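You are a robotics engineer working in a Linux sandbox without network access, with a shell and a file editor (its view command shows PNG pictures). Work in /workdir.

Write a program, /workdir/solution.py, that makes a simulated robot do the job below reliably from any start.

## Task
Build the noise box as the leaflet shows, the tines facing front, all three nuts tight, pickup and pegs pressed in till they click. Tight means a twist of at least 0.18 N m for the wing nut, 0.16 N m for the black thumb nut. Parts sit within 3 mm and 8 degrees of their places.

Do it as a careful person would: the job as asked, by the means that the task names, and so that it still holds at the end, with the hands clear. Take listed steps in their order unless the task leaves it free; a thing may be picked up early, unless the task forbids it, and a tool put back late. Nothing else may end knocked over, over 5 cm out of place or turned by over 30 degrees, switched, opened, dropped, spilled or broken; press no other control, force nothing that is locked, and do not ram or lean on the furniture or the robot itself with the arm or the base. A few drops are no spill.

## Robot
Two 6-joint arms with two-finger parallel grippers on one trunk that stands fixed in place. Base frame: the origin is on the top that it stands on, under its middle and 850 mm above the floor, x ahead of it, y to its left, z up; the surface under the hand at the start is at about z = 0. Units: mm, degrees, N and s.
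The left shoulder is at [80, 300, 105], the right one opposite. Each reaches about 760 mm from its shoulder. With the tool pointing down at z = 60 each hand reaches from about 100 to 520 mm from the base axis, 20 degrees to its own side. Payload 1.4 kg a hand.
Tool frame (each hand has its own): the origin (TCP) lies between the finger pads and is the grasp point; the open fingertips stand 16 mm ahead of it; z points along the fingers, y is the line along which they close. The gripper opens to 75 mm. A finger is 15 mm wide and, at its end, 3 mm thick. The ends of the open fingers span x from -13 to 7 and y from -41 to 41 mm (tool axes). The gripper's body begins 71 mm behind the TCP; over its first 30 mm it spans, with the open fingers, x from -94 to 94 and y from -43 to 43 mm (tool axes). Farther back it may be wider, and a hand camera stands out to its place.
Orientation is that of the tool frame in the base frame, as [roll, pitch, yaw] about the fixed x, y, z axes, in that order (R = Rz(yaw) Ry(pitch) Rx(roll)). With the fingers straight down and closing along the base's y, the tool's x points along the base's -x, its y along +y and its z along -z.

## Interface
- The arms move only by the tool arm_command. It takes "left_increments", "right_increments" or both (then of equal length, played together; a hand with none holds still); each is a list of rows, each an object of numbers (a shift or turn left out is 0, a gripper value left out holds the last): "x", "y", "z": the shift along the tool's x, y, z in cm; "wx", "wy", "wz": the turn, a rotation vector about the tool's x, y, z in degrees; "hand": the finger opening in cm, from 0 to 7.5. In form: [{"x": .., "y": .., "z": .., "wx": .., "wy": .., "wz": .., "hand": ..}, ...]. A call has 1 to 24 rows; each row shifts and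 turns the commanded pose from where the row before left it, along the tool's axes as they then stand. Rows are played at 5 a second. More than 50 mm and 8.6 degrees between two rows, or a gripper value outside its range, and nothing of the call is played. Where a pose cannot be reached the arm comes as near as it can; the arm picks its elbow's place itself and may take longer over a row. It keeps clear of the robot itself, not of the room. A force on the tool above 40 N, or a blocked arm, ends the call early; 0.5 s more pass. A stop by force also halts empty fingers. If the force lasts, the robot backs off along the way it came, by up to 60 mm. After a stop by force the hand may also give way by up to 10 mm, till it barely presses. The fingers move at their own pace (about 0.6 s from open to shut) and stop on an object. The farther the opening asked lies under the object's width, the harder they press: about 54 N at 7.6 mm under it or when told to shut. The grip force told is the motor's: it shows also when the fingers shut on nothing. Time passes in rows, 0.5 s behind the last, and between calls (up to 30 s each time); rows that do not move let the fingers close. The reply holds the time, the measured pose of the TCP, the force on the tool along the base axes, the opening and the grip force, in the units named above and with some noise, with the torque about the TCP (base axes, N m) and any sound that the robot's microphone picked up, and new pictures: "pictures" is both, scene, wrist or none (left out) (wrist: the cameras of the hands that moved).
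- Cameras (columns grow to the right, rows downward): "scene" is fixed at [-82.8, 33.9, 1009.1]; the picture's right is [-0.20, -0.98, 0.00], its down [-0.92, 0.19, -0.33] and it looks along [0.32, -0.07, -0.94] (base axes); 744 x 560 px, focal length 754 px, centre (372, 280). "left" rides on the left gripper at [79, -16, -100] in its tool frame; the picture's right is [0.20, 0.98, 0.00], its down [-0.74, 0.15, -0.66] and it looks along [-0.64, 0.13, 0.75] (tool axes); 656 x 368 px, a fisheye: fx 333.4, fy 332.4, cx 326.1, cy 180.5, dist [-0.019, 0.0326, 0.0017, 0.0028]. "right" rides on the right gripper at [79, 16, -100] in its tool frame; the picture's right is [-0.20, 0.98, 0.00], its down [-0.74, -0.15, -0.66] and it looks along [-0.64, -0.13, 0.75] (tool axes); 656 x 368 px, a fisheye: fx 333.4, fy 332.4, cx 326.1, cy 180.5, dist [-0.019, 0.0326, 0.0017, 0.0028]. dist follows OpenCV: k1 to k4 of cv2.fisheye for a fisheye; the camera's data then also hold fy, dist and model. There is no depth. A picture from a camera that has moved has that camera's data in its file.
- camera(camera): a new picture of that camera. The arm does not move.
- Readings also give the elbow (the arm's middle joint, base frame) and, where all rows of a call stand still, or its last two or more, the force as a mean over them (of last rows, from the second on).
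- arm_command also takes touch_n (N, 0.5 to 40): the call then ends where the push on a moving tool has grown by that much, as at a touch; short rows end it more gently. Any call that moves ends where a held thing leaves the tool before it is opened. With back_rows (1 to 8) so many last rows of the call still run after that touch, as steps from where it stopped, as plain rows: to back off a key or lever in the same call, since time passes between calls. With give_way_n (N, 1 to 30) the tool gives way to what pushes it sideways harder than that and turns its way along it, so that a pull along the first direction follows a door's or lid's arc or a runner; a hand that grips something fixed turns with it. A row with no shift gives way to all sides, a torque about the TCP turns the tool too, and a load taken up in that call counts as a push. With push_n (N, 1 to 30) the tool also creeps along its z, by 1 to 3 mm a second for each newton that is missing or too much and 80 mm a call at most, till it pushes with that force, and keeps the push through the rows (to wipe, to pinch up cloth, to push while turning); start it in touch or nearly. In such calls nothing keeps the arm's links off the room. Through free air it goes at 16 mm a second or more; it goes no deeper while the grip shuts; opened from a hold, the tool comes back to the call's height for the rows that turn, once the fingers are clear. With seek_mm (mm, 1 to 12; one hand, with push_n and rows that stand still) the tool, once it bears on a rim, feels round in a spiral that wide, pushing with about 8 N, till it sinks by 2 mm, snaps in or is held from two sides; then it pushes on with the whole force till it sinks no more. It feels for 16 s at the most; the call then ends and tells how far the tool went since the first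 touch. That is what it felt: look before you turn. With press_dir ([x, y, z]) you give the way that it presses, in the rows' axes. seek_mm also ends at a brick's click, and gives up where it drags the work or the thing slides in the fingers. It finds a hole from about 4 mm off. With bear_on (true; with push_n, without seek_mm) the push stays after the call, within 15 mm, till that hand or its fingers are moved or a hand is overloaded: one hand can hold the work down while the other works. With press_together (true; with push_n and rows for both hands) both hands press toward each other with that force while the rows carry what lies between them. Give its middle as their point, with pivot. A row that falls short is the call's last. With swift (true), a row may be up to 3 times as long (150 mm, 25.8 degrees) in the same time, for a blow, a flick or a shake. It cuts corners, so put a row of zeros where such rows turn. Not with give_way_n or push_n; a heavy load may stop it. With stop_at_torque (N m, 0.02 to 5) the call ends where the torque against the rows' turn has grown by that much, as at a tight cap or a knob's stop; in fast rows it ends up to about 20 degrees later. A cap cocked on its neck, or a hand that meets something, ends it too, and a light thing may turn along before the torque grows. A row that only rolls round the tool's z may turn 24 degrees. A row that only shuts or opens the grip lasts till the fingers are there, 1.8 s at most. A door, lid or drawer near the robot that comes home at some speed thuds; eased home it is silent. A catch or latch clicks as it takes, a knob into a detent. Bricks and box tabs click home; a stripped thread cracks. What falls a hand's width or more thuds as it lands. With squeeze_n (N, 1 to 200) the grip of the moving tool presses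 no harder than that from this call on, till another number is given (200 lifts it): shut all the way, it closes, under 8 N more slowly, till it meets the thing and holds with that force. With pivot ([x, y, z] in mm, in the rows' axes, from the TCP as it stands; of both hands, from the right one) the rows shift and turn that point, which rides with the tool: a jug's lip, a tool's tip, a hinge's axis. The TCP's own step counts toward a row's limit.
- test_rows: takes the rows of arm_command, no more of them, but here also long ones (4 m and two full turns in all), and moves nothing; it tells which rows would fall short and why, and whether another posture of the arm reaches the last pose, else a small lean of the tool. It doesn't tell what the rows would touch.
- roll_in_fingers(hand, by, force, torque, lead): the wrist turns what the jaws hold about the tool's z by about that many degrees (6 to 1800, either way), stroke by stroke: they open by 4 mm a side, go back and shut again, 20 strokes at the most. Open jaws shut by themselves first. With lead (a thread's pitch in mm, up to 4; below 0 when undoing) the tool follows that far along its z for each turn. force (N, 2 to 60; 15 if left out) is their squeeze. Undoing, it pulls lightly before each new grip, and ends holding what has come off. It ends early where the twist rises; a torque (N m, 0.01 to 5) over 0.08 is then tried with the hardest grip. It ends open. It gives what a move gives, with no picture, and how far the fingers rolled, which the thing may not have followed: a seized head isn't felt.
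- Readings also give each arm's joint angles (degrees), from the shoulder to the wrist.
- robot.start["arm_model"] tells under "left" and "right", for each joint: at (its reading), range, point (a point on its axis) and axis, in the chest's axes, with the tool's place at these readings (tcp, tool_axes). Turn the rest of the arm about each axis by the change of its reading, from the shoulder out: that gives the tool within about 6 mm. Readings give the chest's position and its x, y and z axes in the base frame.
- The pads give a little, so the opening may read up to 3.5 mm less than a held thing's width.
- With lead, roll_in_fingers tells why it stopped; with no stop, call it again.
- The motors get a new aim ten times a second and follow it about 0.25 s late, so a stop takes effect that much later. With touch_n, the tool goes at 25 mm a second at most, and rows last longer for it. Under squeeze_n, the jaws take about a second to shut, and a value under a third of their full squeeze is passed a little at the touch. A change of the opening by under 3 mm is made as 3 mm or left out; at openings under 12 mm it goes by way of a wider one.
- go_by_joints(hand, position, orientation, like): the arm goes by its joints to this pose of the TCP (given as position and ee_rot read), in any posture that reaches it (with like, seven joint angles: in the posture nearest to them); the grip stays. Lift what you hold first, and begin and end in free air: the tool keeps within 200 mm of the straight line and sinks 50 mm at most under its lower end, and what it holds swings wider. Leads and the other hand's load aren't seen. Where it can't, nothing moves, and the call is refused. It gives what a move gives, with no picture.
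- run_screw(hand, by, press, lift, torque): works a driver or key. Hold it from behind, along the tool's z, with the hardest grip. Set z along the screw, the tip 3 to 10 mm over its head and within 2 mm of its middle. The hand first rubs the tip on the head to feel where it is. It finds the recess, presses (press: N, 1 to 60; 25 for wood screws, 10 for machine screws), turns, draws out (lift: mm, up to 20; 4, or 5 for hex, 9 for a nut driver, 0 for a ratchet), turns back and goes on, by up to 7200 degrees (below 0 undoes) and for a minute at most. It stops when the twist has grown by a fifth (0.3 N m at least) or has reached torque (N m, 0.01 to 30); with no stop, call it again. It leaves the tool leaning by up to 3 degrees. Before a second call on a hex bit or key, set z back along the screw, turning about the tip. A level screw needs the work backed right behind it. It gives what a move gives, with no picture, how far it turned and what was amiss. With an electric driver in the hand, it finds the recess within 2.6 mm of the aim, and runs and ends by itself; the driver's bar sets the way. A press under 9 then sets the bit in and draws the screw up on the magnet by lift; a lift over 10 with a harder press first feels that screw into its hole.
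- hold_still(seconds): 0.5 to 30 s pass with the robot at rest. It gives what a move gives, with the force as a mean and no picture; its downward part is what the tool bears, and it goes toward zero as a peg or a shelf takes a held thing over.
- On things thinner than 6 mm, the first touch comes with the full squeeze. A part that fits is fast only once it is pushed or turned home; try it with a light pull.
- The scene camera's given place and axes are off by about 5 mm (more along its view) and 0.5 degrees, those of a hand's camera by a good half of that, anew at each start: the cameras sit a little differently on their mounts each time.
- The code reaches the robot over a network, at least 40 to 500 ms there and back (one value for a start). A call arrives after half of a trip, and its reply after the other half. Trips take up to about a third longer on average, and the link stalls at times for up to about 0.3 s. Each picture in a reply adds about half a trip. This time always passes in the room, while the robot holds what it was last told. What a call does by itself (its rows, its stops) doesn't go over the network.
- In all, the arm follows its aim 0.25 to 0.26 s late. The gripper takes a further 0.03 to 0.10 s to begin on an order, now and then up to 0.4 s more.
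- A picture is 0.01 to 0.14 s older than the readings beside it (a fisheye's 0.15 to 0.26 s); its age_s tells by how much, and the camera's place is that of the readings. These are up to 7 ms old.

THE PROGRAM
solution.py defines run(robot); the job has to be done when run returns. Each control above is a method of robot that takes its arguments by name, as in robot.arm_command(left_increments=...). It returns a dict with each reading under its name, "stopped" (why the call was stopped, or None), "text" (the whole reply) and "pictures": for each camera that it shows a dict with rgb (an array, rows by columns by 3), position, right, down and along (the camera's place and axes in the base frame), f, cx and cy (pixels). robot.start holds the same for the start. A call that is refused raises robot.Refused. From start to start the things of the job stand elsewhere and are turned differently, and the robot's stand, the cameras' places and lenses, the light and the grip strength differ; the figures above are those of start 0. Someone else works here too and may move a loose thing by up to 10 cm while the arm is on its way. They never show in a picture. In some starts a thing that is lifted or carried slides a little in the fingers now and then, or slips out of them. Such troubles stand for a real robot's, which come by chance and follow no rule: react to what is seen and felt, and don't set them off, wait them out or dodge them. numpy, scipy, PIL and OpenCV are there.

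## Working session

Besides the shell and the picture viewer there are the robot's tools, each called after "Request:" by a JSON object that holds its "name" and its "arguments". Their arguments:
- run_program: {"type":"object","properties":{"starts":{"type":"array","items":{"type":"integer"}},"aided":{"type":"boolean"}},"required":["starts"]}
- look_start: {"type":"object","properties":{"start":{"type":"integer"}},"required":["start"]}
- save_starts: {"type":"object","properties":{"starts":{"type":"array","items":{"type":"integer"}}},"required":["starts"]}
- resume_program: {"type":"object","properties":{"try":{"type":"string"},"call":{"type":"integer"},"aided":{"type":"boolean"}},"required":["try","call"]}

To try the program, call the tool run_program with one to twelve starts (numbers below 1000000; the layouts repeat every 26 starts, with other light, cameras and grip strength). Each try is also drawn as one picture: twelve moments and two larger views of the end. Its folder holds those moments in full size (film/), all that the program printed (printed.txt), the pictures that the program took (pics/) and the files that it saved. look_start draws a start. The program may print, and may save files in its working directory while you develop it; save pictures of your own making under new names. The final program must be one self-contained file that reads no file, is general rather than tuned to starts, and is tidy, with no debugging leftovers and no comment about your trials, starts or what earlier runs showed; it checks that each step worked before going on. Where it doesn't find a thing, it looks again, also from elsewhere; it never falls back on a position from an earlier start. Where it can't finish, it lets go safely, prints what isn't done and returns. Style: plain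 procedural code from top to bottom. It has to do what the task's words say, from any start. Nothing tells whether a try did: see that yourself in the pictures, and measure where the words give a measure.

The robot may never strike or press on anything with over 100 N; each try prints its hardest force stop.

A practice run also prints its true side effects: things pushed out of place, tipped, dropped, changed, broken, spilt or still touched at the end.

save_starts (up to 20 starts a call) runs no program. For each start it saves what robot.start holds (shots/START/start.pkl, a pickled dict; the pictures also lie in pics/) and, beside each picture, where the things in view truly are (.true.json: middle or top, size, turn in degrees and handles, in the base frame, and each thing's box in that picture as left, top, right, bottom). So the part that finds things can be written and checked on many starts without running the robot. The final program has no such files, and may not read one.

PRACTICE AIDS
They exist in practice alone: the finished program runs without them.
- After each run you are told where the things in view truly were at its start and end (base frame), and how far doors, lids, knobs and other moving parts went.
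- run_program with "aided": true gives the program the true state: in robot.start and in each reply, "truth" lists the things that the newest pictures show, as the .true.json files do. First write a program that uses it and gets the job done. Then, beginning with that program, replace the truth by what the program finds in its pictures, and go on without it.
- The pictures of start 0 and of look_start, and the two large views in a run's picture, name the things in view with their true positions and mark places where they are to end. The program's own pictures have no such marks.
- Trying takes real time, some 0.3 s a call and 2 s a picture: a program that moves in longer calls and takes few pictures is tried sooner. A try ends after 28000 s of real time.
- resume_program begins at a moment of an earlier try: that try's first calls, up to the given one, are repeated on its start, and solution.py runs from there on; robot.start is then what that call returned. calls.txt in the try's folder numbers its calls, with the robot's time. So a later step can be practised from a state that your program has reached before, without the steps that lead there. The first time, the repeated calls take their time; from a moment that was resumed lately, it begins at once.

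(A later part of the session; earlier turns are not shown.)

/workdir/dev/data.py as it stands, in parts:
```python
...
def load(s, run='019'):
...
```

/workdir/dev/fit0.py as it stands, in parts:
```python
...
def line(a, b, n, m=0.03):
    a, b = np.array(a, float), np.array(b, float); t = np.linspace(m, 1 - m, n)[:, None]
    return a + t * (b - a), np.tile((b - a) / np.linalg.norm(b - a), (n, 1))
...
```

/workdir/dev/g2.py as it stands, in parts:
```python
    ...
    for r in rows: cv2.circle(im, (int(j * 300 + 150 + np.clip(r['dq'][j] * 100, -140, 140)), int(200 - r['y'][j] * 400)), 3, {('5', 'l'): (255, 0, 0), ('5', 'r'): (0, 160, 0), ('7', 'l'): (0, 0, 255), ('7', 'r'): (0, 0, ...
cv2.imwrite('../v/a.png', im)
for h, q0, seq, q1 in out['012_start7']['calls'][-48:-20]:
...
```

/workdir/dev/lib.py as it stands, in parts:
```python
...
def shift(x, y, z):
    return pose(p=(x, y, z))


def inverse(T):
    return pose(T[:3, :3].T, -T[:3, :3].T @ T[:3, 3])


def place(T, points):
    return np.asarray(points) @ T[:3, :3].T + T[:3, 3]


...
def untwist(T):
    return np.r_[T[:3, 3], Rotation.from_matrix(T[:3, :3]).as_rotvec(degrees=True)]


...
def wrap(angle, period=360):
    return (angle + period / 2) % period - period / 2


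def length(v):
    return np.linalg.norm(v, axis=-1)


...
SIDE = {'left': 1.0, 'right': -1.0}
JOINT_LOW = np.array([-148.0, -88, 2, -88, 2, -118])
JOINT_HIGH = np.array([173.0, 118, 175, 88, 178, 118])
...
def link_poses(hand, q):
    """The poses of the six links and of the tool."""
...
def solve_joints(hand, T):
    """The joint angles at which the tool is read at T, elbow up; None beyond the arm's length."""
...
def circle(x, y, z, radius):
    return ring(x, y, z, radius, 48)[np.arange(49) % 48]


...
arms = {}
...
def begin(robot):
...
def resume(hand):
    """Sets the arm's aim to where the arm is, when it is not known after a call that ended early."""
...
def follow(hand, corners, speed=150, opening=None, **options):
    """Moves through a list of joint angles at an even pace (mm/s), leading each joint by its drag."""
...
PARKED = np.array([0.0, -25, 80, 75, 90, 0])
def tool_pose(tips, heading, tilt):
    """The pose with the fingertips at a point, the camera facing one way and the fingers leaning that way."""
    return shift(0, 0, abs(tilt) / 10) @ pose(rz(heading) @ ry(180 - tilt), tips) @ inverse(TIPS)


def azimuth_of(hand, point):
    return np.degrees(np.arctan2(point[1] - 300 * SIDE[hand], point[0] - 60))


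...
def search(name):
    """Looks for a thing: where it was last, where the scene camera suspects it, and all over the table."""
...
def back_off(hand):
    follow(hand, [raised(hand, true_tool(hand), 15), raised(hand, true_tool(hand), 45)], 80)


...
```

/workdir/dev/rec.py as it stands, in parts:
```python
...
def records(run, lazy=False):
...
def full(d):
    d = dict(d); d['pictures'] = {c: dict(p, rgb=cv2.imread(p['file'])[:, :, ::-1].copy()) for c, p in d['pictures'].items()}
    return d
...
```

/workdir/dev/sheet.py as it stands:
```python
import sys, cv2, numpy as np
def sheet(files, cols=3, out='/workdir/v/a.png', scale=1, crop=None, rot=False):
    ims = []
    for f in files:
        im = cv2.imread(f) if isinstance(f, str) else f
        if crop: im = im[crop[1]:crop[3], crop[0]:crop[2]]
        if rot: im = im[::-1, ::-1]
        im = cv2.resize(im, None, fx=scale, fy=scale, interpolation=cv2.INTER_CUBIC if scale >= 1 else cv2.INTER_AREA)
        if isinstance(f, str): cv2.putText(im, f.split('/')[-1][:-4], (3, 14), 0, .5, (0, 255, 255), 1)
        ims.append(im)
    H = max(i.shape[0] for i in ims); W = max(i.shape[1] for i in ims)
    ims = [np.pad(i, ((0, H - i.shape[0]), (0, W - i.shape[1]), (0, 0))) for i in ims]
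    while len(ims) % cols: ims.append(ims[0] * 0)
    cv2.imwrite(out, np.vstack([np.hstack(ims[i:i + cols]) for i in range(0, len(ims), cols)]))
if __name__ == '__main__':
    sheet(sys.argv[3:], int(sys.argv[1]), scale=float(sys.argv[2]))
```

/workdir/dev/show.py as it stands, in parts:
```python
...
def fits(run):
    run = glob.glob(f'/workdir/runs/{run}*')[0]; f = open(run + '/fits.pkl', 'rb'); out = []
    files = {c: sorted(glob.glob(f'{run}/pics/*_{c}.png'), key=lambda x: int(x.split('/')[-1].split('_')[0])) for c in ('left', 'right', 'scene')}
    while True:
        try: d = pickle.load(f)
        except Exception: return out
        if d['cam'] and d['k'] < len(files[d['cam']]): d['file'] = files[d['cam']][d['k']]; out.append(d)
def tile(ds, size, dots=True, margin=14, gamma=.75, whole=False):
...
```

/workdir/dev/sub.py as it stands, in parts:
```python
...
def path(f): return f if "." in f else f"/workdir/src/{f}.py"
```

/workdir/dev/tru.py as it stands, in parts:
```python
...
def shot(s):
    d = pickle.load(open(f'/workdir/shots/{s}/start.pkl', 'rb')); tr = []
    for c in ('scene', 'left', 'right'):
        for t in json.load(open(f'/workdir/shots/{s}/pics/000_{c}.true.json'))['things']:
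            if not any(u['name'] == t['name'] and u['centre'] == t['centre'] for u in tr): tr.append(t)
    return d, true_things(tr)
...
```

```bash
cd /workdir; sed -n '/before black/,$p' runs/022_start3/log.txt | grep -v "see box True" | cut -c1-170 | grep -v notice | tail -95
```

```text
[56 123s]   load True 0.81/1.27 47 [0.0 -0.0 -0.0 0.0 0.0 -0.0] rel [0.2 -0.2 78.8 0.3 0.6 1.2] open 13.5 F [0.0 0.9 -0.2]
[57 126s]  dip 13.3 True
[58 126s]   load True 0.79/1.28 46 [0.0 -0.0 -0.0 -0.0 0.0 0.0] rel [-0.5 0.2 65.8 -1.1 -2.3 1.1] open 13.5 F [-1.5 -1.7 -0.3]
[59 131s]  glide True [-0.3 -0.2 -2.7 0.4 -0.2 -0.2]
[60 131s]   load True 0.66/0.98 27 [-0.0 0.0 0.0 -0.0 -0.0 0.0] rel [0.2 -0.3 -0.2 -0.1 -0.5 0.3] open 13.5 F [0.7 0.0 2.3]
[63 135s]   mounted black sleeve True 0.75/1.03 42 z -1.0 yaw 0
[63 135s] STATE 63 before large bell
[63 135s] PLAN large bell ('right', 'tilt 0', 105)
[65 142s]  travel right True [218.2 -320.0 74.0]
[66 142s]   see large bell True 1.00/1.97 115 [0.1 0.1 -0.1 0.0 -0.1 -0.0]
[68 145s]   see large bell True 0.96/1.85 128 [-0.1 0.0 -0.0 0.0 -0.0 -0.0]
[69 148s]  glide True [1.8 -0.1 0.9 -0.1 -0.5 -0.1]
[70 148s]   see large bell True 0.90/1.72 138 [-0.3 0.1 -0.2 0.0 0.1 0.0]
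[72 152s]  settle True 2 [0.0 0.2 -0.0 -0.1 -0.3 -0.0]
[73 152s]   see large bell True 0.91/1.73 142 [0.1 -0.0 -0.2 0.0 0.1 0.0]
[76 156s]  glide True [-0.5 0.1 0.4 -0.0 0.3 0.0]
[77 156s]   load True 0.85/1.65 119 [-0.0 0.2 -0.1 0.2 -0.0 0.0] rel [-3.3 -240.2 -29.4 0.4 -0.3 -5.1] open 54.5 F [0.2 0.2 -1.4]
[78 162s]  travel right True [202.5 -83.3 147.8]
[79 162s]   load True 0.77/1.67 108 [0.1 -0.0 0.0 0.1 -0.1 0.0] rel [2.9 -1.3 76.6 -0.1 0.0 0.1] open 54.5 F [-0.9 -0.7 -1.4]
[80 165s]  glide True [-0.5 0.1 0.7 0.3 -0.1 0.3]
[81 165s]   load True 0.82/1.69 115 [-0.0 -0.0 0.0 0.0 -0.0 0.0] rel [-0.0 0.1 54.6 -0.2 0.2 -0.2] open 54.5 F [-0.3 -0.6 -1.2]
[83 169s]  settle True 2 [0.0 0.1 0.4 -0.0 -0.0 0.2]
[84 169s]   load True 0.82/1.69 116 [0.0 -0.0 0.0 0.0 -0.0 0.0] rel [-0.1 -0.2 49.2 1.1 -0.8 -0.2] open 54.5 F [0.8 -0.2 -0.2]
[85 172s]  dip 13.7 True
[86 172s]   load True 0.77/1.61 104 [-0.0 -0.0 -0.0 0.0 -0.0 -0.0] rel [-0.4 -0.6 37.2 -1.1 1.0 -0.2] open 54.5 F [-0.7 -1.0 0.2]
[87 176s]  glide True [0.1 0.5 -2.0 0.1 -0.1 0.2]
[88 176s]   load True 0.88/1.67 112 [0.0 -0.0 0.0 -0.1 0.1 -0.0] rel [-0.2 -0.5 -1.1 -0.1 0.1 -0.2] open 54.5 F [-0.7 0.9 1.2]
[91 180s]   mounted large bell True 0.93/1.85 98 z -2.7 yaw 105
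[91 180s] STATE 91 before white sleeve
[91 180s] PLAN white sleeve ('right', 'tilt 0', 150)
[93 188s]  travel right True [233.9 -252.4 79.6]
[94 188s]   see white sleeve True 0.79/1.62 50 [-0.0 -0.0 0.0 0.0 -0.0 -0.0]
[96 191s]   see white sleeve True 0.78/1.56 57 [0.2 0.0 -0.1 0.0 -0.0 -0.0]
[97 194s]  glide True [-0.1 0.4 0.0 0.2 -0.2 -0.2]
[98 194s]   see white sleeve True 0.71/1.43 62 [0.1 0.0 -0.3 0.0 -0.0 -0.0]
[99 196s]  settle True 1 [-0.1 -0.4 0.5 0.1 -0.7 0.0]
[100 196s]   see white sleeve True 0.69/1.47 61 [0.1 -0.2 -0.1 0.0 -0.0 -0.0]
[103 201s]  glide True [-0.7 -0.4 -0.4 -0.1 0.2 0.0]
[104 201s]   load True 0.73/1.10 38 [-0.1 -0.1 -0.1 -0.1 0.4 0.0] rel [-107.4 -134.8 -52.7 0.1 0.3 -50.2] open 13.5 F [1.0 -0.7 -0.8]
[105 206s]  travel right True [202.0 -79.2 151.3]
[106 206s]   load True 0.79/0.95 41 [0.0 0.0 -0.0 -0.0 0.0 -0.0] rel [3.6 0.4 50.7 0.4 -0.6 -0.4] open 13.5 F [-1.0 -0.9 -0.5]
[108 210s]  settle True 2 [-0.4 -1.0 -0.8 0.3 -0.6 0.7]
[109 210s]   load True 0.81/0.97 42 [-0.1 0.0 -0.0 0.0 -0.0 -0.0] rel [-0.5 0.1 49.3 0.5 -1.3 -0.7] open 13.5 F [-0.8 -0.6 -0.5]
[110 212s]  settle True 1 [0.0 -0.3 0.6 0.9 -0.6 2.2]
[111 212s]   load True 0.81/0.93 42 [-0.0 0.0 -0.0 0.0 0.0 -0.0] rel [-0.3 0.1 45.0 0.0 -0.2 -2.2] open 13.5 F [0.5 1.0 0.5]
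[112 215s]  dip 13.5 True
[113 215s]   load True 0.79/0.94 41 [-0.0 -0.0 -0.0 -0.0 0.1 -0.0] rel [0.3 0.3 33.4 -0.4 2.6 -2.2] open 13.5 F [-0.5 -1.5 0.0]
[114 220s]  glide True [-0.7 0.4 -1.9 -0.1 -0.0 0.2]
[115 220s]   load True 0.76/0.98 26 [0.1 0.0 0.0 -0.1 0.3 0.0] rel [-0.1 -0.4 -1.1 0.0 0.2 -0.2] open 13.5 F [1.1 -0.3 1.5]
[118 224s]   mounted white sleeve True 0.84/1.34 41 z -0.8 yaw 150
[118 224s] STATE 118 before small bell
[118 224s] PLAN small bell ('right', 'tilt 0', 165)
[120 229s]  travel right True [340.0 -275.8 73.9]
[121 229s]   see small bell True 0.92/1.78 161 [0.2 -0.1 -0.6 -0.0 0.2 0.0]
[123 233s]   see small bell True 0.94/1.62 189 [-0.2 0.1 -0.1 -0.0 -0.1 0.0]
[124 235s]  glide True [0.4 0.2 -0.8 -0.0 0.3 0.1]
[125 235s]   see small bell True 0.97/1.59 196 [0.1 0.1 -0.2 -0.0 -0.1 0.1]
[126 238s]  settle True 1 [0.4 -0.1 -0.7 -0.1 -0.0 0.1]
[127 238s]   see small bell True 0.97/1.55 196 [0.1 -0.1 -0.2 -0.1 -0.1 0.0]
[130 242s]  glide True [-0.9 -0.1 2.2 0.0 -0.2 -0.0]
[131 242s]   load True 0.94/1.51 159 [0.2 -0.1 -0.3 -0.3 -0.1 0.0] rel [-115.8 -210.0 -61.5 -0.1 0.3 -65.2] open 43.0 F [-0.4 -0.1 -0.9]
[132 247s]  travel right True [201.0 -82.3 149.4]
[133 247s]   load True 0.92/1.65 155 [0.0 0.0 -0.0 0.0 0.0 0.0] rel [-0.0 -1.1 47.5 0.0 0.1 -0.6] open 43.0 F [0.3 0.9 -0.3]
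[134 250s]  glide True [-0.4 0.7 1.7 0.3 -0.2 -0.0]
[135 250s]   load True 0.89/1.40 149 [0.0 0.0 -0.0 0.0 -0.0 -0.0] rel [-0.4 -1.2 27.7 0.0 0.4 -0.1] open 43.0 F [0.6 -0.4 -0.7]
[136 253s]  settle True 1 [0.0 0.2 0.8 0.8 -0.5 1.8]
[137 253s]   load True 0.88/1.32 147 [-0.0 0.0 -0.0 0.0 0.0 0.0] rel [-0.9 0.1 25.6 -0.1 -1.0 -1.8] open 43.0 F [0.4 1.4 0.4]
[139 256s]  settle True 2 [-0.3 -0.3 0.4 0.5 -0.3 1.8]
[140 256s]   load True 0.87/1.26 145 [0.0 -0.0 -0.0 0.0 -0.0 0.0] rel [0.1 -0.0 23.2 -0.1 -0.7 -1.8] open 43.0 F [0.4 0.6 0.0]
[141 260s]  dip 13.7 True
[142 260s]   load True 0.85/1.19 135 [0.0 0.0 -0.0 0.1 -0.0 0.0] rel [-0.0 0.1 11.2 0.3 2.1 -1.8] open 43.0 F [-0.4 -1.5 -0.9]
[143 263s]  glide True [-0.2 0.8 -1.0 0.1 -0.1 0.1]
[144 263s]   load True 0.86/1.06 133 [0.0 -0.0 -0.0 0.0 -0.1 -0.0] rel [-0.4 -0.6 -2.0 0.2 -0.1 -0.1] open 43.0 F [-1.0 -1.2 0.1]
[147 267s]   mounted small bell True 0.94/1.44 162 z -2.9 yaw 165
[147 267s] STATE 147 before thumb nut
[147 267s] PLAN thumb nut ('right', 'tilt 8', 225)
[149 274s]  travel right True [366.1 -178.4 73.8]
[150 274s]   see thumb nut True 0.92/1.74 73 [0.3 0.1 -0.5 0.0 0.1 -0.0]
[152 279s]   see thumb nut True 0.94/1.67 87 [0.3 0.4 -0.5 0.0 0.1 -0.0]
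[153 281s]  glide True [-1.3 1.0 -2.0 0.1 0.1 0.1]
[154 281s]   see thumb nut True 0.84/1.19 84 [0.7 0.0 -0.6 -0.0 0.1 -0.0]
[157 287s]  settle True 3 [-0.1 0.4 -0.2 0.0 -0.7 0.0]
[158 287s]   see thumb nut True 0.77/1.06 79 [0.3 0.4 -0.4 -0.0 0.1 -0.0]
[161 291s]  glide True [0.4 0.6 2.7 0.2 -0.5 0.1]
[162 291s]   load True 0.92/1.65 65 [-0.0 -0.1 -0.1 -0.5 1.2 0.0] rel [-173.5 -82.2 -81.9 1.8 1.5 -125.2] open 22.2 F [-0.2 0.9 -0.2]
[164 300s]  travel right True [203.3 -81.3 148.9]
[165 300s]   load True 0.94/0.93 67 [-0.0 0.0 -0.0 0.0 -0.1 0.0] rel [0.9 -1.9 26.8 0.3 -0.2 -0.5] open 22.2 F [-0.6 0.1 -0.4]
[166 303s]  settle True 1 [-0.4 -0.4 -1.6 0.7 -0.7 -0.4]
[167 303s]   load True 0.97/0.96 69 [0.0 0.0 -0.0 0.0 -0.1 -0.0] rel [0.0 0.5 24.2 -0.8 -0.8 0.5] open 22.2 F [-0.6 -0.3 -0.3]
[168 305s]  settle True 1 [0.1 -0.3 -0.2 1.0 -0.9 -0.0]
[169 305s]   load True 0.97/0.94 69 [0.0 -0.0 -0.0 -0.0 -0.0 -0.0] rel [-0.1 0.4 19.8 0.2 -0.2 -0.0] open 22.2 F [-0.4 -0.1 -0.4]
[170 308s]  dip 14.3 True
[171 308s]   load False 0.96/0.85 67 [0.0 0.0 0.0 0.1 -0.1 0.0] rel [0.1 -0.2 7.1 2.8 1.1 0.0] open 22.2 F [-0.5 -1.0 0.3]
[171 308s] TROUBLE the thumb nut is not seen in the fingers
[171 308s] STATE 171 failed
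```

```bash
cd /workdir; tail -24 runs/022_start6/log.txt | cut -c1-200; echo; tail -8 runs/022_start13/log.txt | cut -c1-200; echo; tail -5 runs/022_start17/log.txt | cut -c1-200; cd dev; python3 - <<'E'
from show import *
ims=[]
for run,n,w in (('022_start3',171,0),('022_start13',57,0),('022_start6',76,1),('022_start6',78,1)):
    ds=[d for d in fits(run) if d['n']==n and not d['quiet']]
    if ds: ims.append(tile(ds,420,True,margin=40,whole=w)); 
    if ds and not w: ims.append(tile(ds,420,False,margin=40,whole=w)); 
sheet(ims,3)
E
```

```text
[54 128s]  glide True [-0.2 -0.0 -2.4 -0.4 -0.5 0.4]
[55 128s]   see box True 0.92/1.53 695 [-0.3 -0.3 0.2 0.1 0.0 -0.0]
[55 128s]   load True 0.71/1.04 25 [0.0 0.0 0.0 -0.0 0.0 -0.0] rel [0.1 -0.2 -0.7 0.7 0.2 -0.4] open 13.6 F [0.5 1.0 1.2]
[58 133s]   see box True 0.83/1.67 536 [-1.1 -0.3 0.1 -0.1 0.1 0.1]
[58 133s]   mounted black sleeve True 0.83/1.16 45 z -0.2 yaw 135
[58 133s] STATE 58 before large bell
[58 133s] PLAN large bell ('right', 'tilt 0', -165)
[61 143s]  travel right True [184.3 -292.6 75.5]
[62 143s]   notice large bell [148.0 -302.0 0.0] moved 35
[62 143s] PLAN large bell ('right', 'tilt 8', -210)
[64 150s]  travel right True [151.4 -303.9 75.0]
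[65 150s]   notice white sleeve [180.0 -208.2 -0.0] moved 30
[65 150s]   see large bell True 0.99/1.99 113 [-0.1 0.2 0.9 -0.5 -0.2 0.1]
[67 153s]   see large bell True 0.89/1.88 122 [-0.4 0.9 1.6 -0.3 -0.2 0.1]
[68 156s]  glide True [0.9 -0.7 -1.5 -0.3 -0.3 -0.2]
[69 156s]   see large bell True 0.91/1.85 139 [-0.3 1.2 2.4 -0.4 -0.3 0.2]
[75 169s]  settle False 6 [-3.1 0.5 -1.5 -0.0 -0.9 0.5]
[76 169s]   see large bell True 0.91/1.85 141 [-0.1 1.0 1.8 -0.5 -0.3 0.2]
[79 176s] STOP stopped in row 6 (right hand): the force on the tool passed its limit at 40 N (the reading
[83 183s]  settle False 7 [-0.6 0.3 -1.8 -0.4 -1.6 -0.5]
[84 183s]   see large bell True 0.89/1.84 136 [-0.5 1.0 1.9 -0.5 -0.4 0.1]
[90 196s]  settle False 6 [-3.5 1.6 -1.8 0.5 0.6 0.0]
[90 196s] TROUBLE the fingers do not get round the large bell
[90 196s] STATE 90 failed

[54 137s]  dip 13.3 True
[55 137s]   see box True 0.80/1.62 365 [0.3 -0.5 -0.3 0.1 -0.0 0.0]
[55 137s]   load True 0.74/1.01 39 [0.0 -0.0 -0.0 -0.0 -0.1 -0.0] rel [0.4 -0.5 67.1 1.0 2.7 -1.2] open 13.4 F [-0.1 -0.8 0.8]
[56 143s]  glide True [0.4 -0.3 -2.7 0.3 -0.2 0.7]
[57 143s]   see box True 0.87/1.40 523 [-0.5 -0.2 0.0 0.0 0.1 0.0]
[57 143s]   load False 0.86/0.86 31 [0.1 -0.0 0.0 0.0 0.1 -0.0] rel [-0.3 0.4 -0.3 0.2 0.4 -0.7] open 13.4 F [1.3 1.4 3.9]
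[57 143s] TROUBLE the black sleeve is not seen in the fingers
[57 143s] STATE 57 failed

[37 84s] STATE 37 before black sleeve
[37 84s] PLAN black sleeve ('right', 'tilt 16', -60)
[40 92s]  travel right False [178.6 -240.6 105.2]
[40 92s] TROUBLE there is no way to the black sleeve
[40 92s] STATE 40 failed
```

View /workdir/v/a.png

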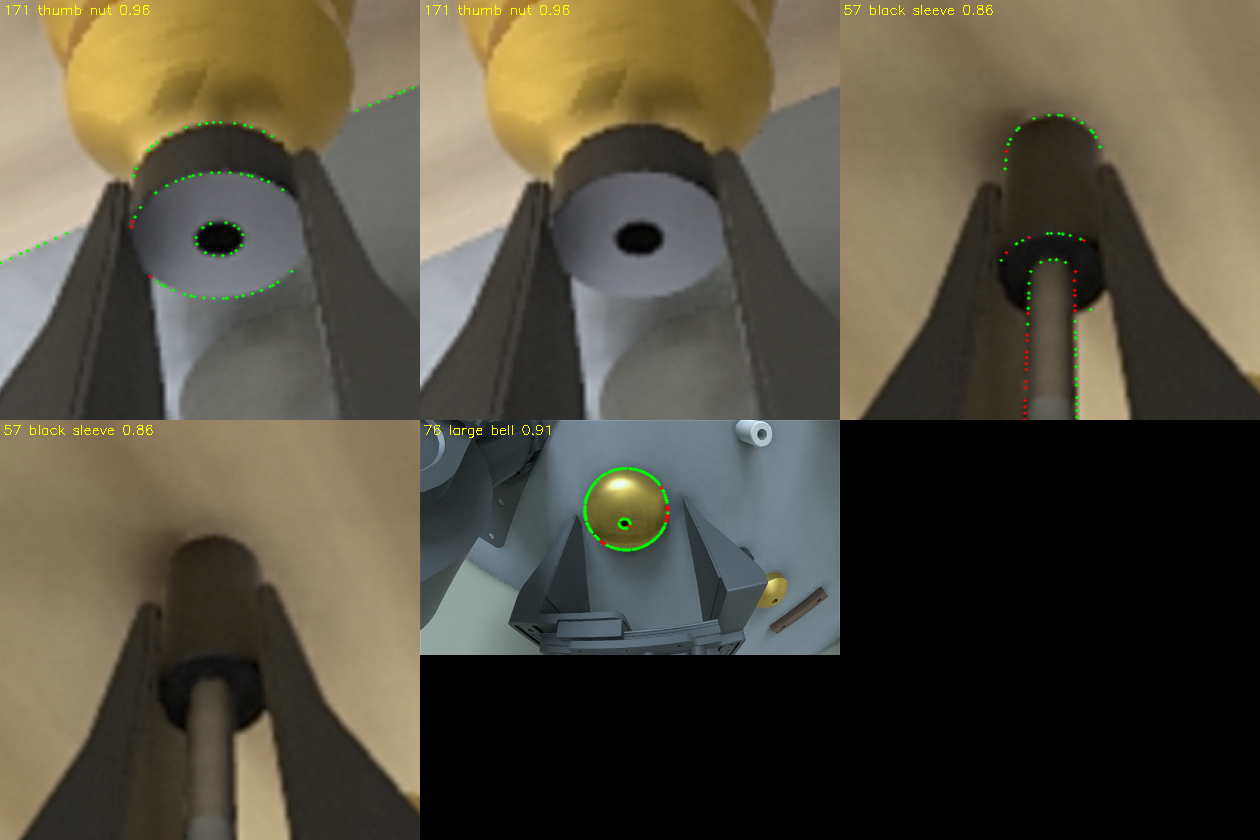

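```bash
cd /workdir/dev; python3 - <<'E'
from rec import *
R=[r for r in records('022_start6') if r[0]!='mark']
for i in range(64,91):
    n,kw,d=R[i]
    if n!='camera': print(i,n[:3],d['right_position'],d['right_ee_rot'],d['right_wrist_force'],d['right_wrist_torque'],d['right_joint angles'])
print([t for t in R[89 if R[89][0]=='camera' else 84][2]['truth'] if 'bell' in t['name']])
R=[r for r in records('022_start17') if r[0]!='mark']
for i in range(38,41):
    n,kw,d=R[i]
    if n!='camera': print(i,n[:3],d['right_position'],d['right_ee_rot'],d['right_wrist_force'],d['right_wrist_torque'],d['right_joint angles'])
E
python3 sheet.py 2 1 ../runs/022_start6/film/11_*.png ../runs/022_start17/film/11_*.png
```

```text
64 arm [166.3, -308.2, 71.2] [178.9, -3.6, 137.8] [-0.1, -1.3, -0.3] [0.05, -0.02, 0.01] [-18.1, -25.7, 0.0, 137.4, 71.2, 87.5, 24.0]
66 arm [164.5, -308.5, 37.4] [179.0, -4.0, 137.7] [1.2, 0.3, -0.5] [0.03, 0.01, 0.04] [-18.4, -23.6, 0.0, 144.1, 62.8, 87.5, 23.8]
68 arm [164.2, -308.2, 18.1] [179.1, -4.1, 137.8] [1.2, -0.1, -0.1] [0.04, -0.03, -0.01] [-18.3, -21.7, 0.0, 147.7, 57.3, 87.5, 23.8]
70 arm [165.0, -308.9, 16.0] [179.7, -4.5, 138.0] [-2.1, 0.1, 0.7] [0.05, -0.06, 0.02] [-17.9, -20.4, 0.0, 147.6, 56.8, 87.9, 24.0]
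71 arm [165.3, -308.7, 15.8] [179.7, -4.6, 138.1] [-0.4, -0.7, 2.0] [0.07, -0.1, -0.04] [-17.8, -20.3, 0.0, 147.5, 56.8, 87.9, 24.0]
72 arm [165.5, -308.6, 15.9] [179.9, -5.0, 138.1] [-2.0, -2.0, 2.6] [0.08, -0.11, 0.0] [-17.8, -19.6, 0.0, 147.3, 56.9, 87.9, 24.1]
73 arm [165.4, -308.5, 15.9] [-179.9, -5.4, 138.0] [-1.0, -2.2, 1.6] [0.07, -0.07, 0.02] [-17.7, -19.2, 0.0, 147.1, 57.0, 87.9, 24.2]
74 arm [172.4, -311.0, 17.5] [178.7, -2.3, 138.1] [2.6, -0.2, 5.0] [-0.2, 0.12, 0.07] [-17.9, -21.5, 0.0, 147.3, 55.7, 87.9, 24.0]
75 arm [168.2, -308.7, 16.1] [179.7, -4.4, 137.2] [-0.6, -1.8, 2.9] [0.08, -0.16, -0.08] [-17.7, -19.9, 0.0, 147.2, 56.5, 87.9, 25.0]
77 arm [171.3, -309.7, 17.2] [178.9, -2.5, 137.8] [0.9, 0.6, 6.2] [-0.22, 0.12, 0.04] [-17.7, -21.5, 0.0, 147.5, 55.8, 87.9, 24.5]
78 arm [171.6, -310.1, 16.7] [179.4, -3.7, 137.6] [1.3, 0.5, 0.8] [-0.03, 0.04, 0.02] [-17.8, -19.7, 0.0, 146.8, 56.1, 87.9, 24.5]
79 arm [168.6, -309.4, 17.1] [178.9, -2.7, 137.7] [0.9, 1.2, 5.7] [-0.24, 0.04, 0.05] [-17.8, -22.1, 0.0, 147.9, 56.2, 87.9, 24.5]
80 go_ [168.7, -309.3, 17.0] [178.9, -2.7, 137.7] [-0.5, 0.9, -0.4] [-0.1, -0.01, -0.01] [-17.8, -22.0, 0.0, 147.9, 56.1, 87.9, 24.5]
81 arm [165.3, -308.0, 16.3] [179.7, -4.3, 137.8] [-0.8, -2.0, 2.8] [0.05, -0.09, -0.03] [-17.7, -20.7, 0.0, 147.7, 56.8, 87.9, 24.4]
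82 arm [165.7, -308.9, 15.8] [179.7, -4.5, 138.1] [-1.7, 0.0, 3.3] [0.05, -0.09, -0.01] [-17.8, -20.2, 0.0, 147.5, 56.7, 87.9, 24.0]
83 arm [165.6, -308.7, 16.2] [-180.0, -5.2, 138.1] [0.0, -1.3, 2.2] [0.04, -0.11, -0.05] [-17.8, -19.3, 0.0, 147.0, 57.0, 87.9, 24.0]
85 arm [171.2, -308.8, 17.4] [178.8, -2.3, 138.0] [0.6, -1.0, 5.3] [-0.2, 0.08, 0.11] [-17.1, -21.9, 0.0, 147.7, 55.9, 88.0, 24.9]
86 arm [166.4, -309.3, 16.1] [179.6, -3.9, 137.2] [0.0, 0.7, 1.4] [-0.01, 0.04, 0.01] [-18.1, -20.8, 0.0, 147.7, 56.6, 87.9, 24.6]
87 arm [166.3, -309.3, 16.1] [179.7, -4.3, 137.5] [-0.4, -0.5, 1.2] [0.05, -0.06, -0.04] [-18.1, -20.4, 0.0, 147.5, 56.7, 87.9, 24.4]
88 arm [166.4, -308.9, 16.1] [179.8, -4.6, 137.6] [-0.9, -1.7, 2.2] [0.06, -0.09, 0.0] [-17.9, -19.9, 0.0, 147.3, 56.7, 87.9, 24.5]
89 arm [166.7, -308.7, 16.3] [-179.9, -5.3, 137.6] [-0.7, -1.9, 2.3] [0.08, -0.06, -0.04] [-17.8, -19.0, 0.0, 146.9, 57.0, 87.9, 24.5]
90 arm [168.9, -310.4, 17.2] [179.0, -2.9, 137.5] [1.8, 0.6, 4.5] [-0.16, 0.11, 0.07] [-18.2, -21.7, 0.0, 147.7, 56.2, 87.9, 24.3]
[{'name': 'large bell', 'centre': [166.0, -298.0, 12.0], 'size': [56.0, 56.0, 24.0], 'yaw': -84.0, 'tilt': 0, 'foot_top_z': [0.0, 24.0]}, {'name': 'small bell', 'centre': [338.0, -284.0, 10.0], 'size': [44.0, 44.0, 20.0], 'yaw': -104.0, 'tilt': 0, 'foot_top_z': [0.0, 20.0]}]
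38 go_ [286.1, -298.7, 349.9] [179.4, 51.0, 179.5] [0.4, -0.3, -0.5] [0.0, 0.01, -0.01] [0.2, -25.9, 0.0, 79.8, 75.2, 90.0, 0.5]
39 arm [155.1, -244.3, 107.6] [177.9, -14.3, 162.3] [0.6, 0.1, 1.1] [-0.01, -0.03, 0.07] [8.0, -17.9, 0.0, 127.6, 82.3, 81.9, 25.1]
40 go_ [155.6, -243.8, 107.5] [177.7, -14.2, 162.1] [0.1, 0.1, -1.4] [-0.01, -0.04, 0.04] [7.9, -17.9, 0.0, 127.6, 82.2, 81.8, 25.3]
```

View /workdir/runs/022_start6/film.png

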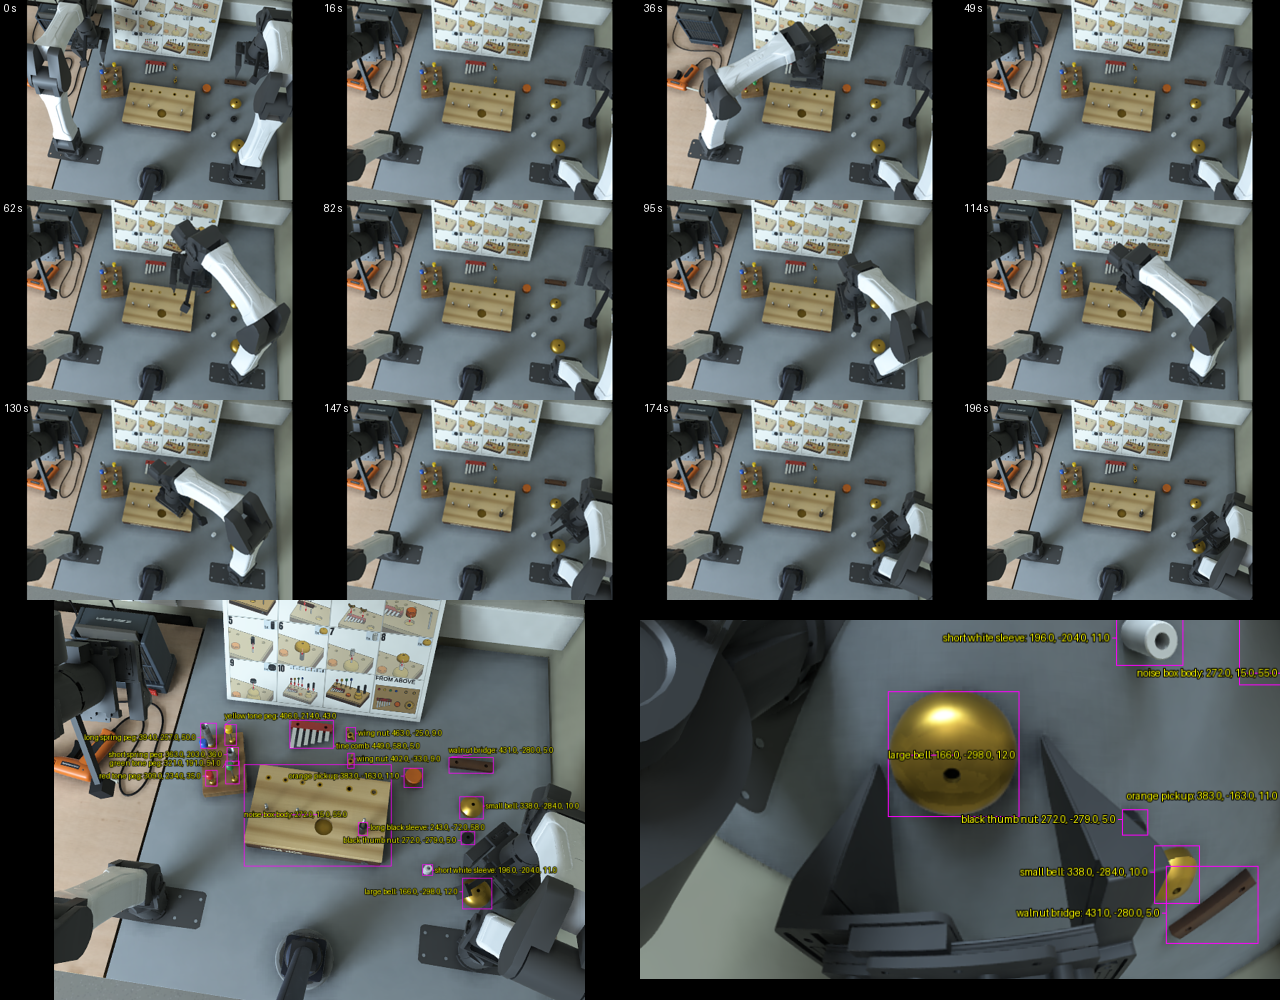

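```bash
cd /workdir/dev; python3 - <<'E'
from tru import *
out=[]
for s in range(26):
    d,T=shot(s)
    for n,X in T.items():
        for h in SIDE:
            r=length(X[:2,3]-(60,300*SIDE[h]))
            if r<150: out.append((round(r),s,n,h,round(azimuth_of(h,X[:3,3]))))
print(sorted(out))
E
cat > exp11.py <<'E'
from dbg import *
def run(robot):
    begin(robot); hand = 'right'; resume(hand); lib.back_off(hand); lib.follow(hand, [PARKED]); out = []
    rng = np.random.default_rng(1); A = link_poses(hand, arms[hand]['aim'])[-1]
    while len(out) < 700:
        az, r, z, head, tilt = rng.uniform(-20, 85), rng.uniform(75, 175), rng.choice([2, 14, 40, 70, 110]), rng.uniform(-180, 180), rng.choice([-32, -24, -16, -8, 0, 0, 8, 16, 24, 32])
        T = tool_pose((60 + r * np.cos(np.radians(az)), -300 + r * np.sin(np.radians(az)), z), head, tilt); q = solve_joints(hand, T)
        if q is None or (q < JOINT_LOW + 3).any() or (q > JOINT_HIGH - 3).any(): continue
        q1 = solve_joints(hand, shift(150 * np.cos(np.radians(az)), 150 * np.sin(np.radians(az)), 30) @ T)
        if q1 is None or (q1 < JOINT_LOW + 3).any() or (q1 > JOINT_HIGH - 3).any(): continue
        P = [A] + [link_poses(hand, k)[-1] for k in np.linspace(arms[hand]['aim'], q1, 4)[1:]] + [T]
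        rows = [dict(zip(('x', 'y', 'z', 'wx', 'wy', 'wz'), (untwist(inverse(a) @ b) / (10, 10, 10, 1, 1, 1)).tolist())) for a, b in zip(P, P[1:])]
        r_ = robot.test_rows(right_increments=rows); out.append((az, r, z, head, tilt, q, r_['text']))
        if len(out) < 5: print(r_)
    pickle.dump(out, open('body.pkl', 'wb'))
E
cat > ../solution.py <<'E'
import sys; sys.path.insert(0, '/workdir/dev')
from exp11 import run
E
```

```text
[(91, 25, 'large bell', 'right', 7), (100, 11, 'large bell', 'right', -9), (101, 17, 'black sleeve', 'right', 40), (103, 25, 'white sleeve', 'right', 43), (106, 6, 'large bell', 'right', 1), (107, 12, 'red peg', 'left', -25), (108, 0, 'large bell', 'right', 6), (109, 23, 'large bell', 'right', 8), (110, 4, 'black sleeve', 'right', 38), (110, 5, 'large bell', 'right', 22), (111, 20, 'large bell', 'right', 20), (113, 2, 'large bell', 'right', 23), (113, 21, 'large bell', 'right', -12), (115, 14, 'large bell', 'right', 15), (117, 0, 'black sleeve', 'right', 38), (121, 10, 'black sleeve', 'right', 30), (123, 1, 'large bell', 'right', 10), (123, 18, 'black sleeve', 'right', 34), (123, 22, 'red peg', 'left', -28), (123, 24, 'red peg', 'left', -36), (125, 18, 'red peg', 'left', -47), (126, 12, 'green peg', 'left', -44), (127, 16, 'large bell', 'right', 38), (129, 8, 'large bell', 'right', 8), (129, 9, 'large bell', 'right', -2), (130, 19, 'black sleeve', 'right', 60), (132, 9, 'red peg', 'left', -32), (132, 22, 'large bell', 'right', 1), (135, 3, 'red peg', 'left', -12), (135, 15, 'red peg', 'left', -53), (136, 0, 'red peg', 'left', -41), (136, 7, 'large bell', 'right', -6), (139, 8, 'black sleeve', 'right', 37), (141, 13, 'red peg', 'left', -29), (142, 1, 'green peg', 'left', -25), (144, 4, 'red peg', 'left', -8), (145, 14, 'red peg', 'left',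 -13), (147, 1, 'black sleeve', 'right', 42), (147, 1, 'red peg', 'left', -8), (149, 15, 'large bell', 'right', 5), (149, 22, 'green peg', 'left', -43), (150, 11, 'black sleeve', 'right', 30)]
```

Request:
{"name": "run_program", "arguments": {"starts": [3], "aided": true}}

```text
start 3: the program ran to its end; ended at 92 s after 703 calls; force stops 0; side effects: none; picture: runs/023_start3/film.png
truly, at the start (base frame, mm): noise box body middle [232.0, 4.0, 55.0], turned -98.0 degrees; walnut bridge middle [408.0, -264.0, 5.0], turned -112.0 degrees; tine comb middle [404.0, 125.0, 5.0], turned -71.0 degrees; long black sleeve middle [89.0, -121.0, 15.0], turned -70.0 degrees; large bell middle [217.0, -316.0, 12.0], turned -125.0 degrees; short white sleeve middle [231.0, -246.0, 11.0], turned -97.0 degrees; small bell middle [339.0, -266.0, 10.0], turned -88.0 degrees; wing nut middle [417.0, 24.0, 9.0], turned -34.0 degrees; wing nut middle [402.0, -62.0, 9.0], turned 11.0 degrees; orange pickup middle [409.0, -145.0, 11.0], turned -88.0 degrees; black thumb nut middle [363.0, -166.0, 5.0], turned -82.0 degrees; short spring peg middle [239.0, 231.0, 36.0], turned -86.0 degrees; long spring peg middle [279.0, 277.0, 50.0], turned -86.0 degrees; red tone peg middle [192.0, 272.0, 35.0], turned -86.0 degrees; yellow tone peg middle [282.0, 233.0, 43.0], turned -86.0 degrees; green tone peg middle [195.0, 228.0, 51.0], turned -86.0 degrees
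truly, at the end (base frame, mm): noise box body middle [232.0, 4.0, 55.0], turned -98.0 degrees; walnut bridge middle [408.0, -264.0, 5.0], turned -112.0 degrees; tine comb middle [404.0, 125.0, 5.0], turned -71.0 degrees; long black sleeve middle [89.0, -121.0, 15.0], turned -70.0 degrees; large bell middle [217.0, -316.0, 12.0], turned -125.0 degrees; short white sleeve middle [231.0, -246.0, 11.0], turned -97.0 degrees; small bell middle [339.0, -266.0, 10.0], turned -88.0 degrees; wing nut middle [417.0, 24.0, 9.0], turned -34.0 degrees; wing nut middle [402.0, -62.0, 9.0], turned 11.0 degrees; orange pickup middle [409.0, -145.0, 11.0], turned -88.0 degrees; black thumb nut middle [363.0, -166.0, 5.0], turned -82.0 degrees; short spring peg middle [239.0, 231.0, 36.0], turned -86.0 degrees; long spring peg middle [279.0, 277.0, 50.0], turned -86.0 degrees; red tone peg middle [192.0, 272.0, 35.0], turned -86.0 degrees; yellow tone peg middle [282.0, 233.0, 43.0], turned -86.0 degrees; green tone peg middle [195.0, 228.0, 51.0], turned -86.0 degrees
.0, 80.0]}, {'name': 'green tone peg', 'centre': [195.0, 228.0, 51.0], 'size': [15.0, 15.0, 90.0], 'yaw': -86.0, 'tilt': 0, 'foot_top_z': [6.0, 96.0]}], 'pictures': {}}
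{'stopped': None, 'text': 'every row is in reach', 'every row is in reach': '', 'truth': [{'name': 'noise box body', 'centre': [232.0, 4.0, 55.0], 'size': [260.0, 160.0, 110.0], 'yaw': -98.0, 'tilt': 0, 'foot_top_z': [0.0, 110.0]}, {'name': 'walnut bridge', 'centre': [408.0, -264.0, 5.0], 'size': [88.0, 20.0, 10.0], 'yaw': -112.0, 'tilt': 0, 'foot_top_z': [0.0, 10.0]}, {'name': 'tine comb', 'centre': [404.0, 125.0, 5.0], 'size': [88.0, 66.0, 9.0], 'yaw': -71.0, 'tilt': 0, 'foot_top_z': [0.0, 9.0]}, {'name': 'long black sleeve', 'centre': [89.0, -121.0, 15.0], 'size': [15.0, 14.0, 30.0], 'yaw': -70.0, 'tilt': 0, 'foot_top_z': [0.0, 30.0]}, {'name': 'large bell', 'centre': [217.0, -316.0, 12.0], 'size': [56.0, 56.0, 24.0], 'yaw': -125.0, 'tilt': 0, 'foot_top_z': [0.0, 24.0]}, {'name': 'short white sleeve', 'centre': [231.0, -246.0, 11.0], 'size': [15.0, 14.0, 22.0], 'yaw': -97.0, 'tilt': 0, 'foot_top_z': [0.0, 22.0]}, {'name': 'small bell', 'centre': [339.0, -266.0, 10.0], 'size': [44.0, 44.0, 20.0], 'yaw': -88.0, 'tilt': 0, 'foot_top_z': [0.0, 20.0]}, {'name': 'wing nut', 'centre': [417.0, 24.0, 9.0], 'size': [32.0, 13.0, 17.0], 'yaw': -34.0, 'tilt': 0, 'foot_top_z': [0.0, 17.0]}, {'name': 'wing nut', 'centre': [402.0, -62.0, 9.0], 'size': [32.0, 13.0, 17.0], 'yaw': 11.0, 'tilt': 0, 'foot_top_z': [0.0, 17.0]}, {'name': 'orange pickup', 'centre': [409.0, -145.0, 11.0], 'size': [34.0, 34.0, 21.0], 'yaw': -88.0, 'tilt': 0, 'foot_top_z': [0.0, 21.0]}, {'name': 'black thumb nut', 'centre': [363.0, -166.0, 5.0], 'size': [24.0, 23.0, 10.0], 'yaw': -82.0, 'tilt': 0, 'foot_top_z': [0.0, 10.0]}, {'name': 'short spring peg', 'centre': [239.0, 231.0, 36.0], 'size': [17.0, 17.0, 60.0], 'yaw': -86.0, 'tilt': 0, 'foot_top_z': [6.0, 66.0]}, {'name': 'long spring peg', 'centre': [279.0, 277.0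, 50.0], 'size': [17.0, 17.0, 88.0], 'yaw': -86.0, 'tilt': 0, 'foot_top_z': [6.0, 94.0]}, {'name': 'red tone peg', 'centre': [192.0, 272.0, 35.0], 'size': [15.0, 15.0, 58.0], 'yaw': -86.0, 'tilt': 0, 'foot_top_z': [6.0, 64.0]}, {'name': 'yellow tone peg', 'centre': [282.0, 233.0, 43.0], 'size': [15.0, 15.0, 74.0], 'yaw': -86.0, 'tilt': 0, 'foot_top_z': [6.0, 80.0]}, {'name': 'green tone peg', 'centre': [195.0, 228.0, 51.0], 'size': [15.0, 15.0, 90.0], 'yaw': -86.0, 'tilt': 0, 'foot_top_z': [6.0, 96.0]}], 'pictures': {}}
```

```bash
cd /workdir/dev; cat > b1.py <<'E'
from tru import *
import collections
D = pickle.load(open('/workdir/runs/023_start3/body.pkl','rb'))
c = collections.Counter(re.sub(r'[\d.]+ (mm|degrees)', '#', d[-1])[:170] for d in D)
for k, v in c.most_common(8): print(v, k)
ok = np.array(['every row' in d[-1] for d in D]); last = np.array([bool(re.search(r'row 4', d[-1])) and not re.search(r'row [123]\b', d[-1]) for d in D])
print(ok.sum(), last.sum())
rows = []
for d, o, l in zip(D, ok, last):
    if l:
        m = re.search(r'short by ([\d.]+) mm', d[-1]); rows.append((d[1], d[2], d[4], wrap(d[3] - d[0]), float(m.group(1)) if m else -1, d[5][1], d[5][2], d[5][3]))
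for r in sorted(rows, key=lambda r: r[4])[:40]: print(fmt(r) if 0 else ' '.join(f'{x:7.1f}' for x in r))
E
python3 b1.py
```

```text
369 every row is in reach
164 right hand would fall short: row 4 (row 4: the arm would meet the robot's body; short by # and #; no clear posture reaches the last pose from here; it does with the tool 
152 right hand would fall short: row 4 (row 4: the arm would meet the robot's body; short by # and #; no clear posture reaches the last pose from here)
9 right hand would fall short: row 3, 4 (row 3: the arm would meet the robot's body; short by # and #; no clear posture reaches the last pose from here)
4 right hand would fall short: row 4 (row 4: the arm would meet the robot's body; short by # and #; another posture of the arm reaches the last pose)
1 right hand would fall short: row 3, 4 (row 3: the arm would meet the robot's body; short by # and #; another posture of the arm reaches the last pose)
1 right hand would fall short: row 3, 4 (row 3: the arm would meet the robot's body; short by # and #; no clear posture reaches the last pose from here; it does with the to
369 320
  132.6    40.0    32.0   -39.7     4.0   -48.3   149.3    63.0
  165.2     2.0    16.0   -15.0     4.0   -27.4   148.9    43.0
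  104.8    40.0   -24.0    45.3     4.0    -3.4   133.0    73.0
  120.2    14.0     0.0   -65.5     4.0   -26.4   146.5    59.8
  133.8     2.0     0.0   106.8     4.0   -30.1   151.2    58.9
   98.6    40.0     0.0   -45.9     4.0   -31.0   142.7    68.2
  143.7     2.0    -8.0    15.0     5.0    -4.5   136.2    56.2
  106.5    70.0   -16.0   -74.3     5.0   -20.5   134.7    78.2
   85.2     2.0    -8.0   -48.8     5.0   -22.7   149.3    60.5
  133.2     2.0    24.0   -63.7     5.0   -34.6   152.0    57.2
  118.0    70.0     0.0   102.8     5.0   -36.1   138.1    78.0
  125.0    40.0     8.0    96.5     5.0   -33.9   142.8    70.8
  120.0     2.0   -16.0   100.3     5.0   -21.6   151.5    58.7
  107.8    14.0   -16.0   -74.1     5.0   -15.6   144.8    63.1
  155.2     2.0     0.0    -3.6     5.0   -10.6   139.3    51.3
  147.5     2.0    24.0   -69.3     5.0   -28.6   149.4    55.7
   87.9    40.0     0.0   -19.0     6.0   -31.7   143.1    68.6
  155.3     2.0     0.0    25.7     6.0   -11.4   139.9    51.5
   84.1    70.0   -16.0   -43.0     6.0   -18.3   133.4    79.9
   93.1    70.0    -8.0    50.0     6.0   -25.6   135.0    77.6
  123.2     2.0    32.0   -36.5     6.0   -52.6   158.8    56.9
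  106.9     2.0   -24.0    18.1     6.0     5.4   134.2    64.2
   90.8     2.0   -16.0   -64.7     7.0   -14.8   147.5    61.0
  124.1    40.0     8.0   103.6     7.0   -34.5   143.0    72.1
  101.4    14.0    -8.0   -17.0     7.0   -16.2   142.4    61.7
   78.8    14.0     0.0   -29.5     7.0   -33.6   149.9    63.7
  143.4    14.0   -16.0   106.2     7.0   -21.5   148.3    59.1
   93.1    14.0     8.0   -32.0     7.0   -39.9   151.1    61.7
  150.4     2.0    -8.0  -125.9     7.0   -31.5   153.5    56.7
  100.4     2.0     8.0   -40.7     7.0   -37.2   152.9    57.7
  119.4    70.0   -16.0  -108.6     7.0   -31.0   140.1    78.1
  149.0     2.0    32.0   -41.2     7.0   -42.2   156.5    49.0
  103.9    70.0     8.0    53.5     8.0   -38.0   137.6    74.8
  131.2    70.0     8.0    18.1     8.0   -30.1   134.5    68.0
  119.5     2.0     0.0    77.4     9.0   -27.6   150.1    57.6
  111.2    14.0   -16.0    -1.3     9.0    -3.8   135.7    64.1
  138.0    40.0     0.0  -103.0     9.0   -30.6   142.6    68.0
  107.2    70.0    16.0   101.1     9.0   -36.7   136.7    84.1
  143.7    14.0     0.0  -105.4     9.0   -28.1   147.4    60.7
  121.2     2.0     8.0    91.4     9.0   -32.9   151.2    60.7
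```

```bash
cd /workdir/dev; cat > b2.py <<'E'
from tru import *
D = pickle.load(open('/workdir/runs/023_start3/body.pkl','rb'))
im = np.full((900, 1400, 3), 255, np.uint8)
for d in D:
    az, r, z, head, tilt, q, text = d; ok = 'every row' in text
    T = link_poses('right', q); col = (0, 160, 0) if ok else (0, 0, 255)
    def rad(p): return np.hypot(p[0] - 60, p[1] + 300)
    k = [2, 14, 40, 70, 110].index(z); rel = wrap(head - az)
    for j, P in enumerate((place(T[6], (0, 0, -86)), T[4][:3, 3])):
        cv2.circle(im, (int(k * 280 + 140 + rel * 0.75), int(450 * j + 440 - (rad(P) - 20) * 1.9)), 3, col, -1)
for j in range(2):
    for r in range(50, 250, 50): y = int(450 * j + 440 - (r - 20) * 1.9); cv2.line(im, (0, y), (1400, y), (200, 200, 200)); cv2.putText(im, str(r), (0, y), 0, .4, 0)
for k in range(5): cv2.line(im, (k * 280, 0), (k * 280, 900), 0)
cv2.imwrite('../v/a.png', im)
E
python3 b2.py
```

```text
(no output)
```

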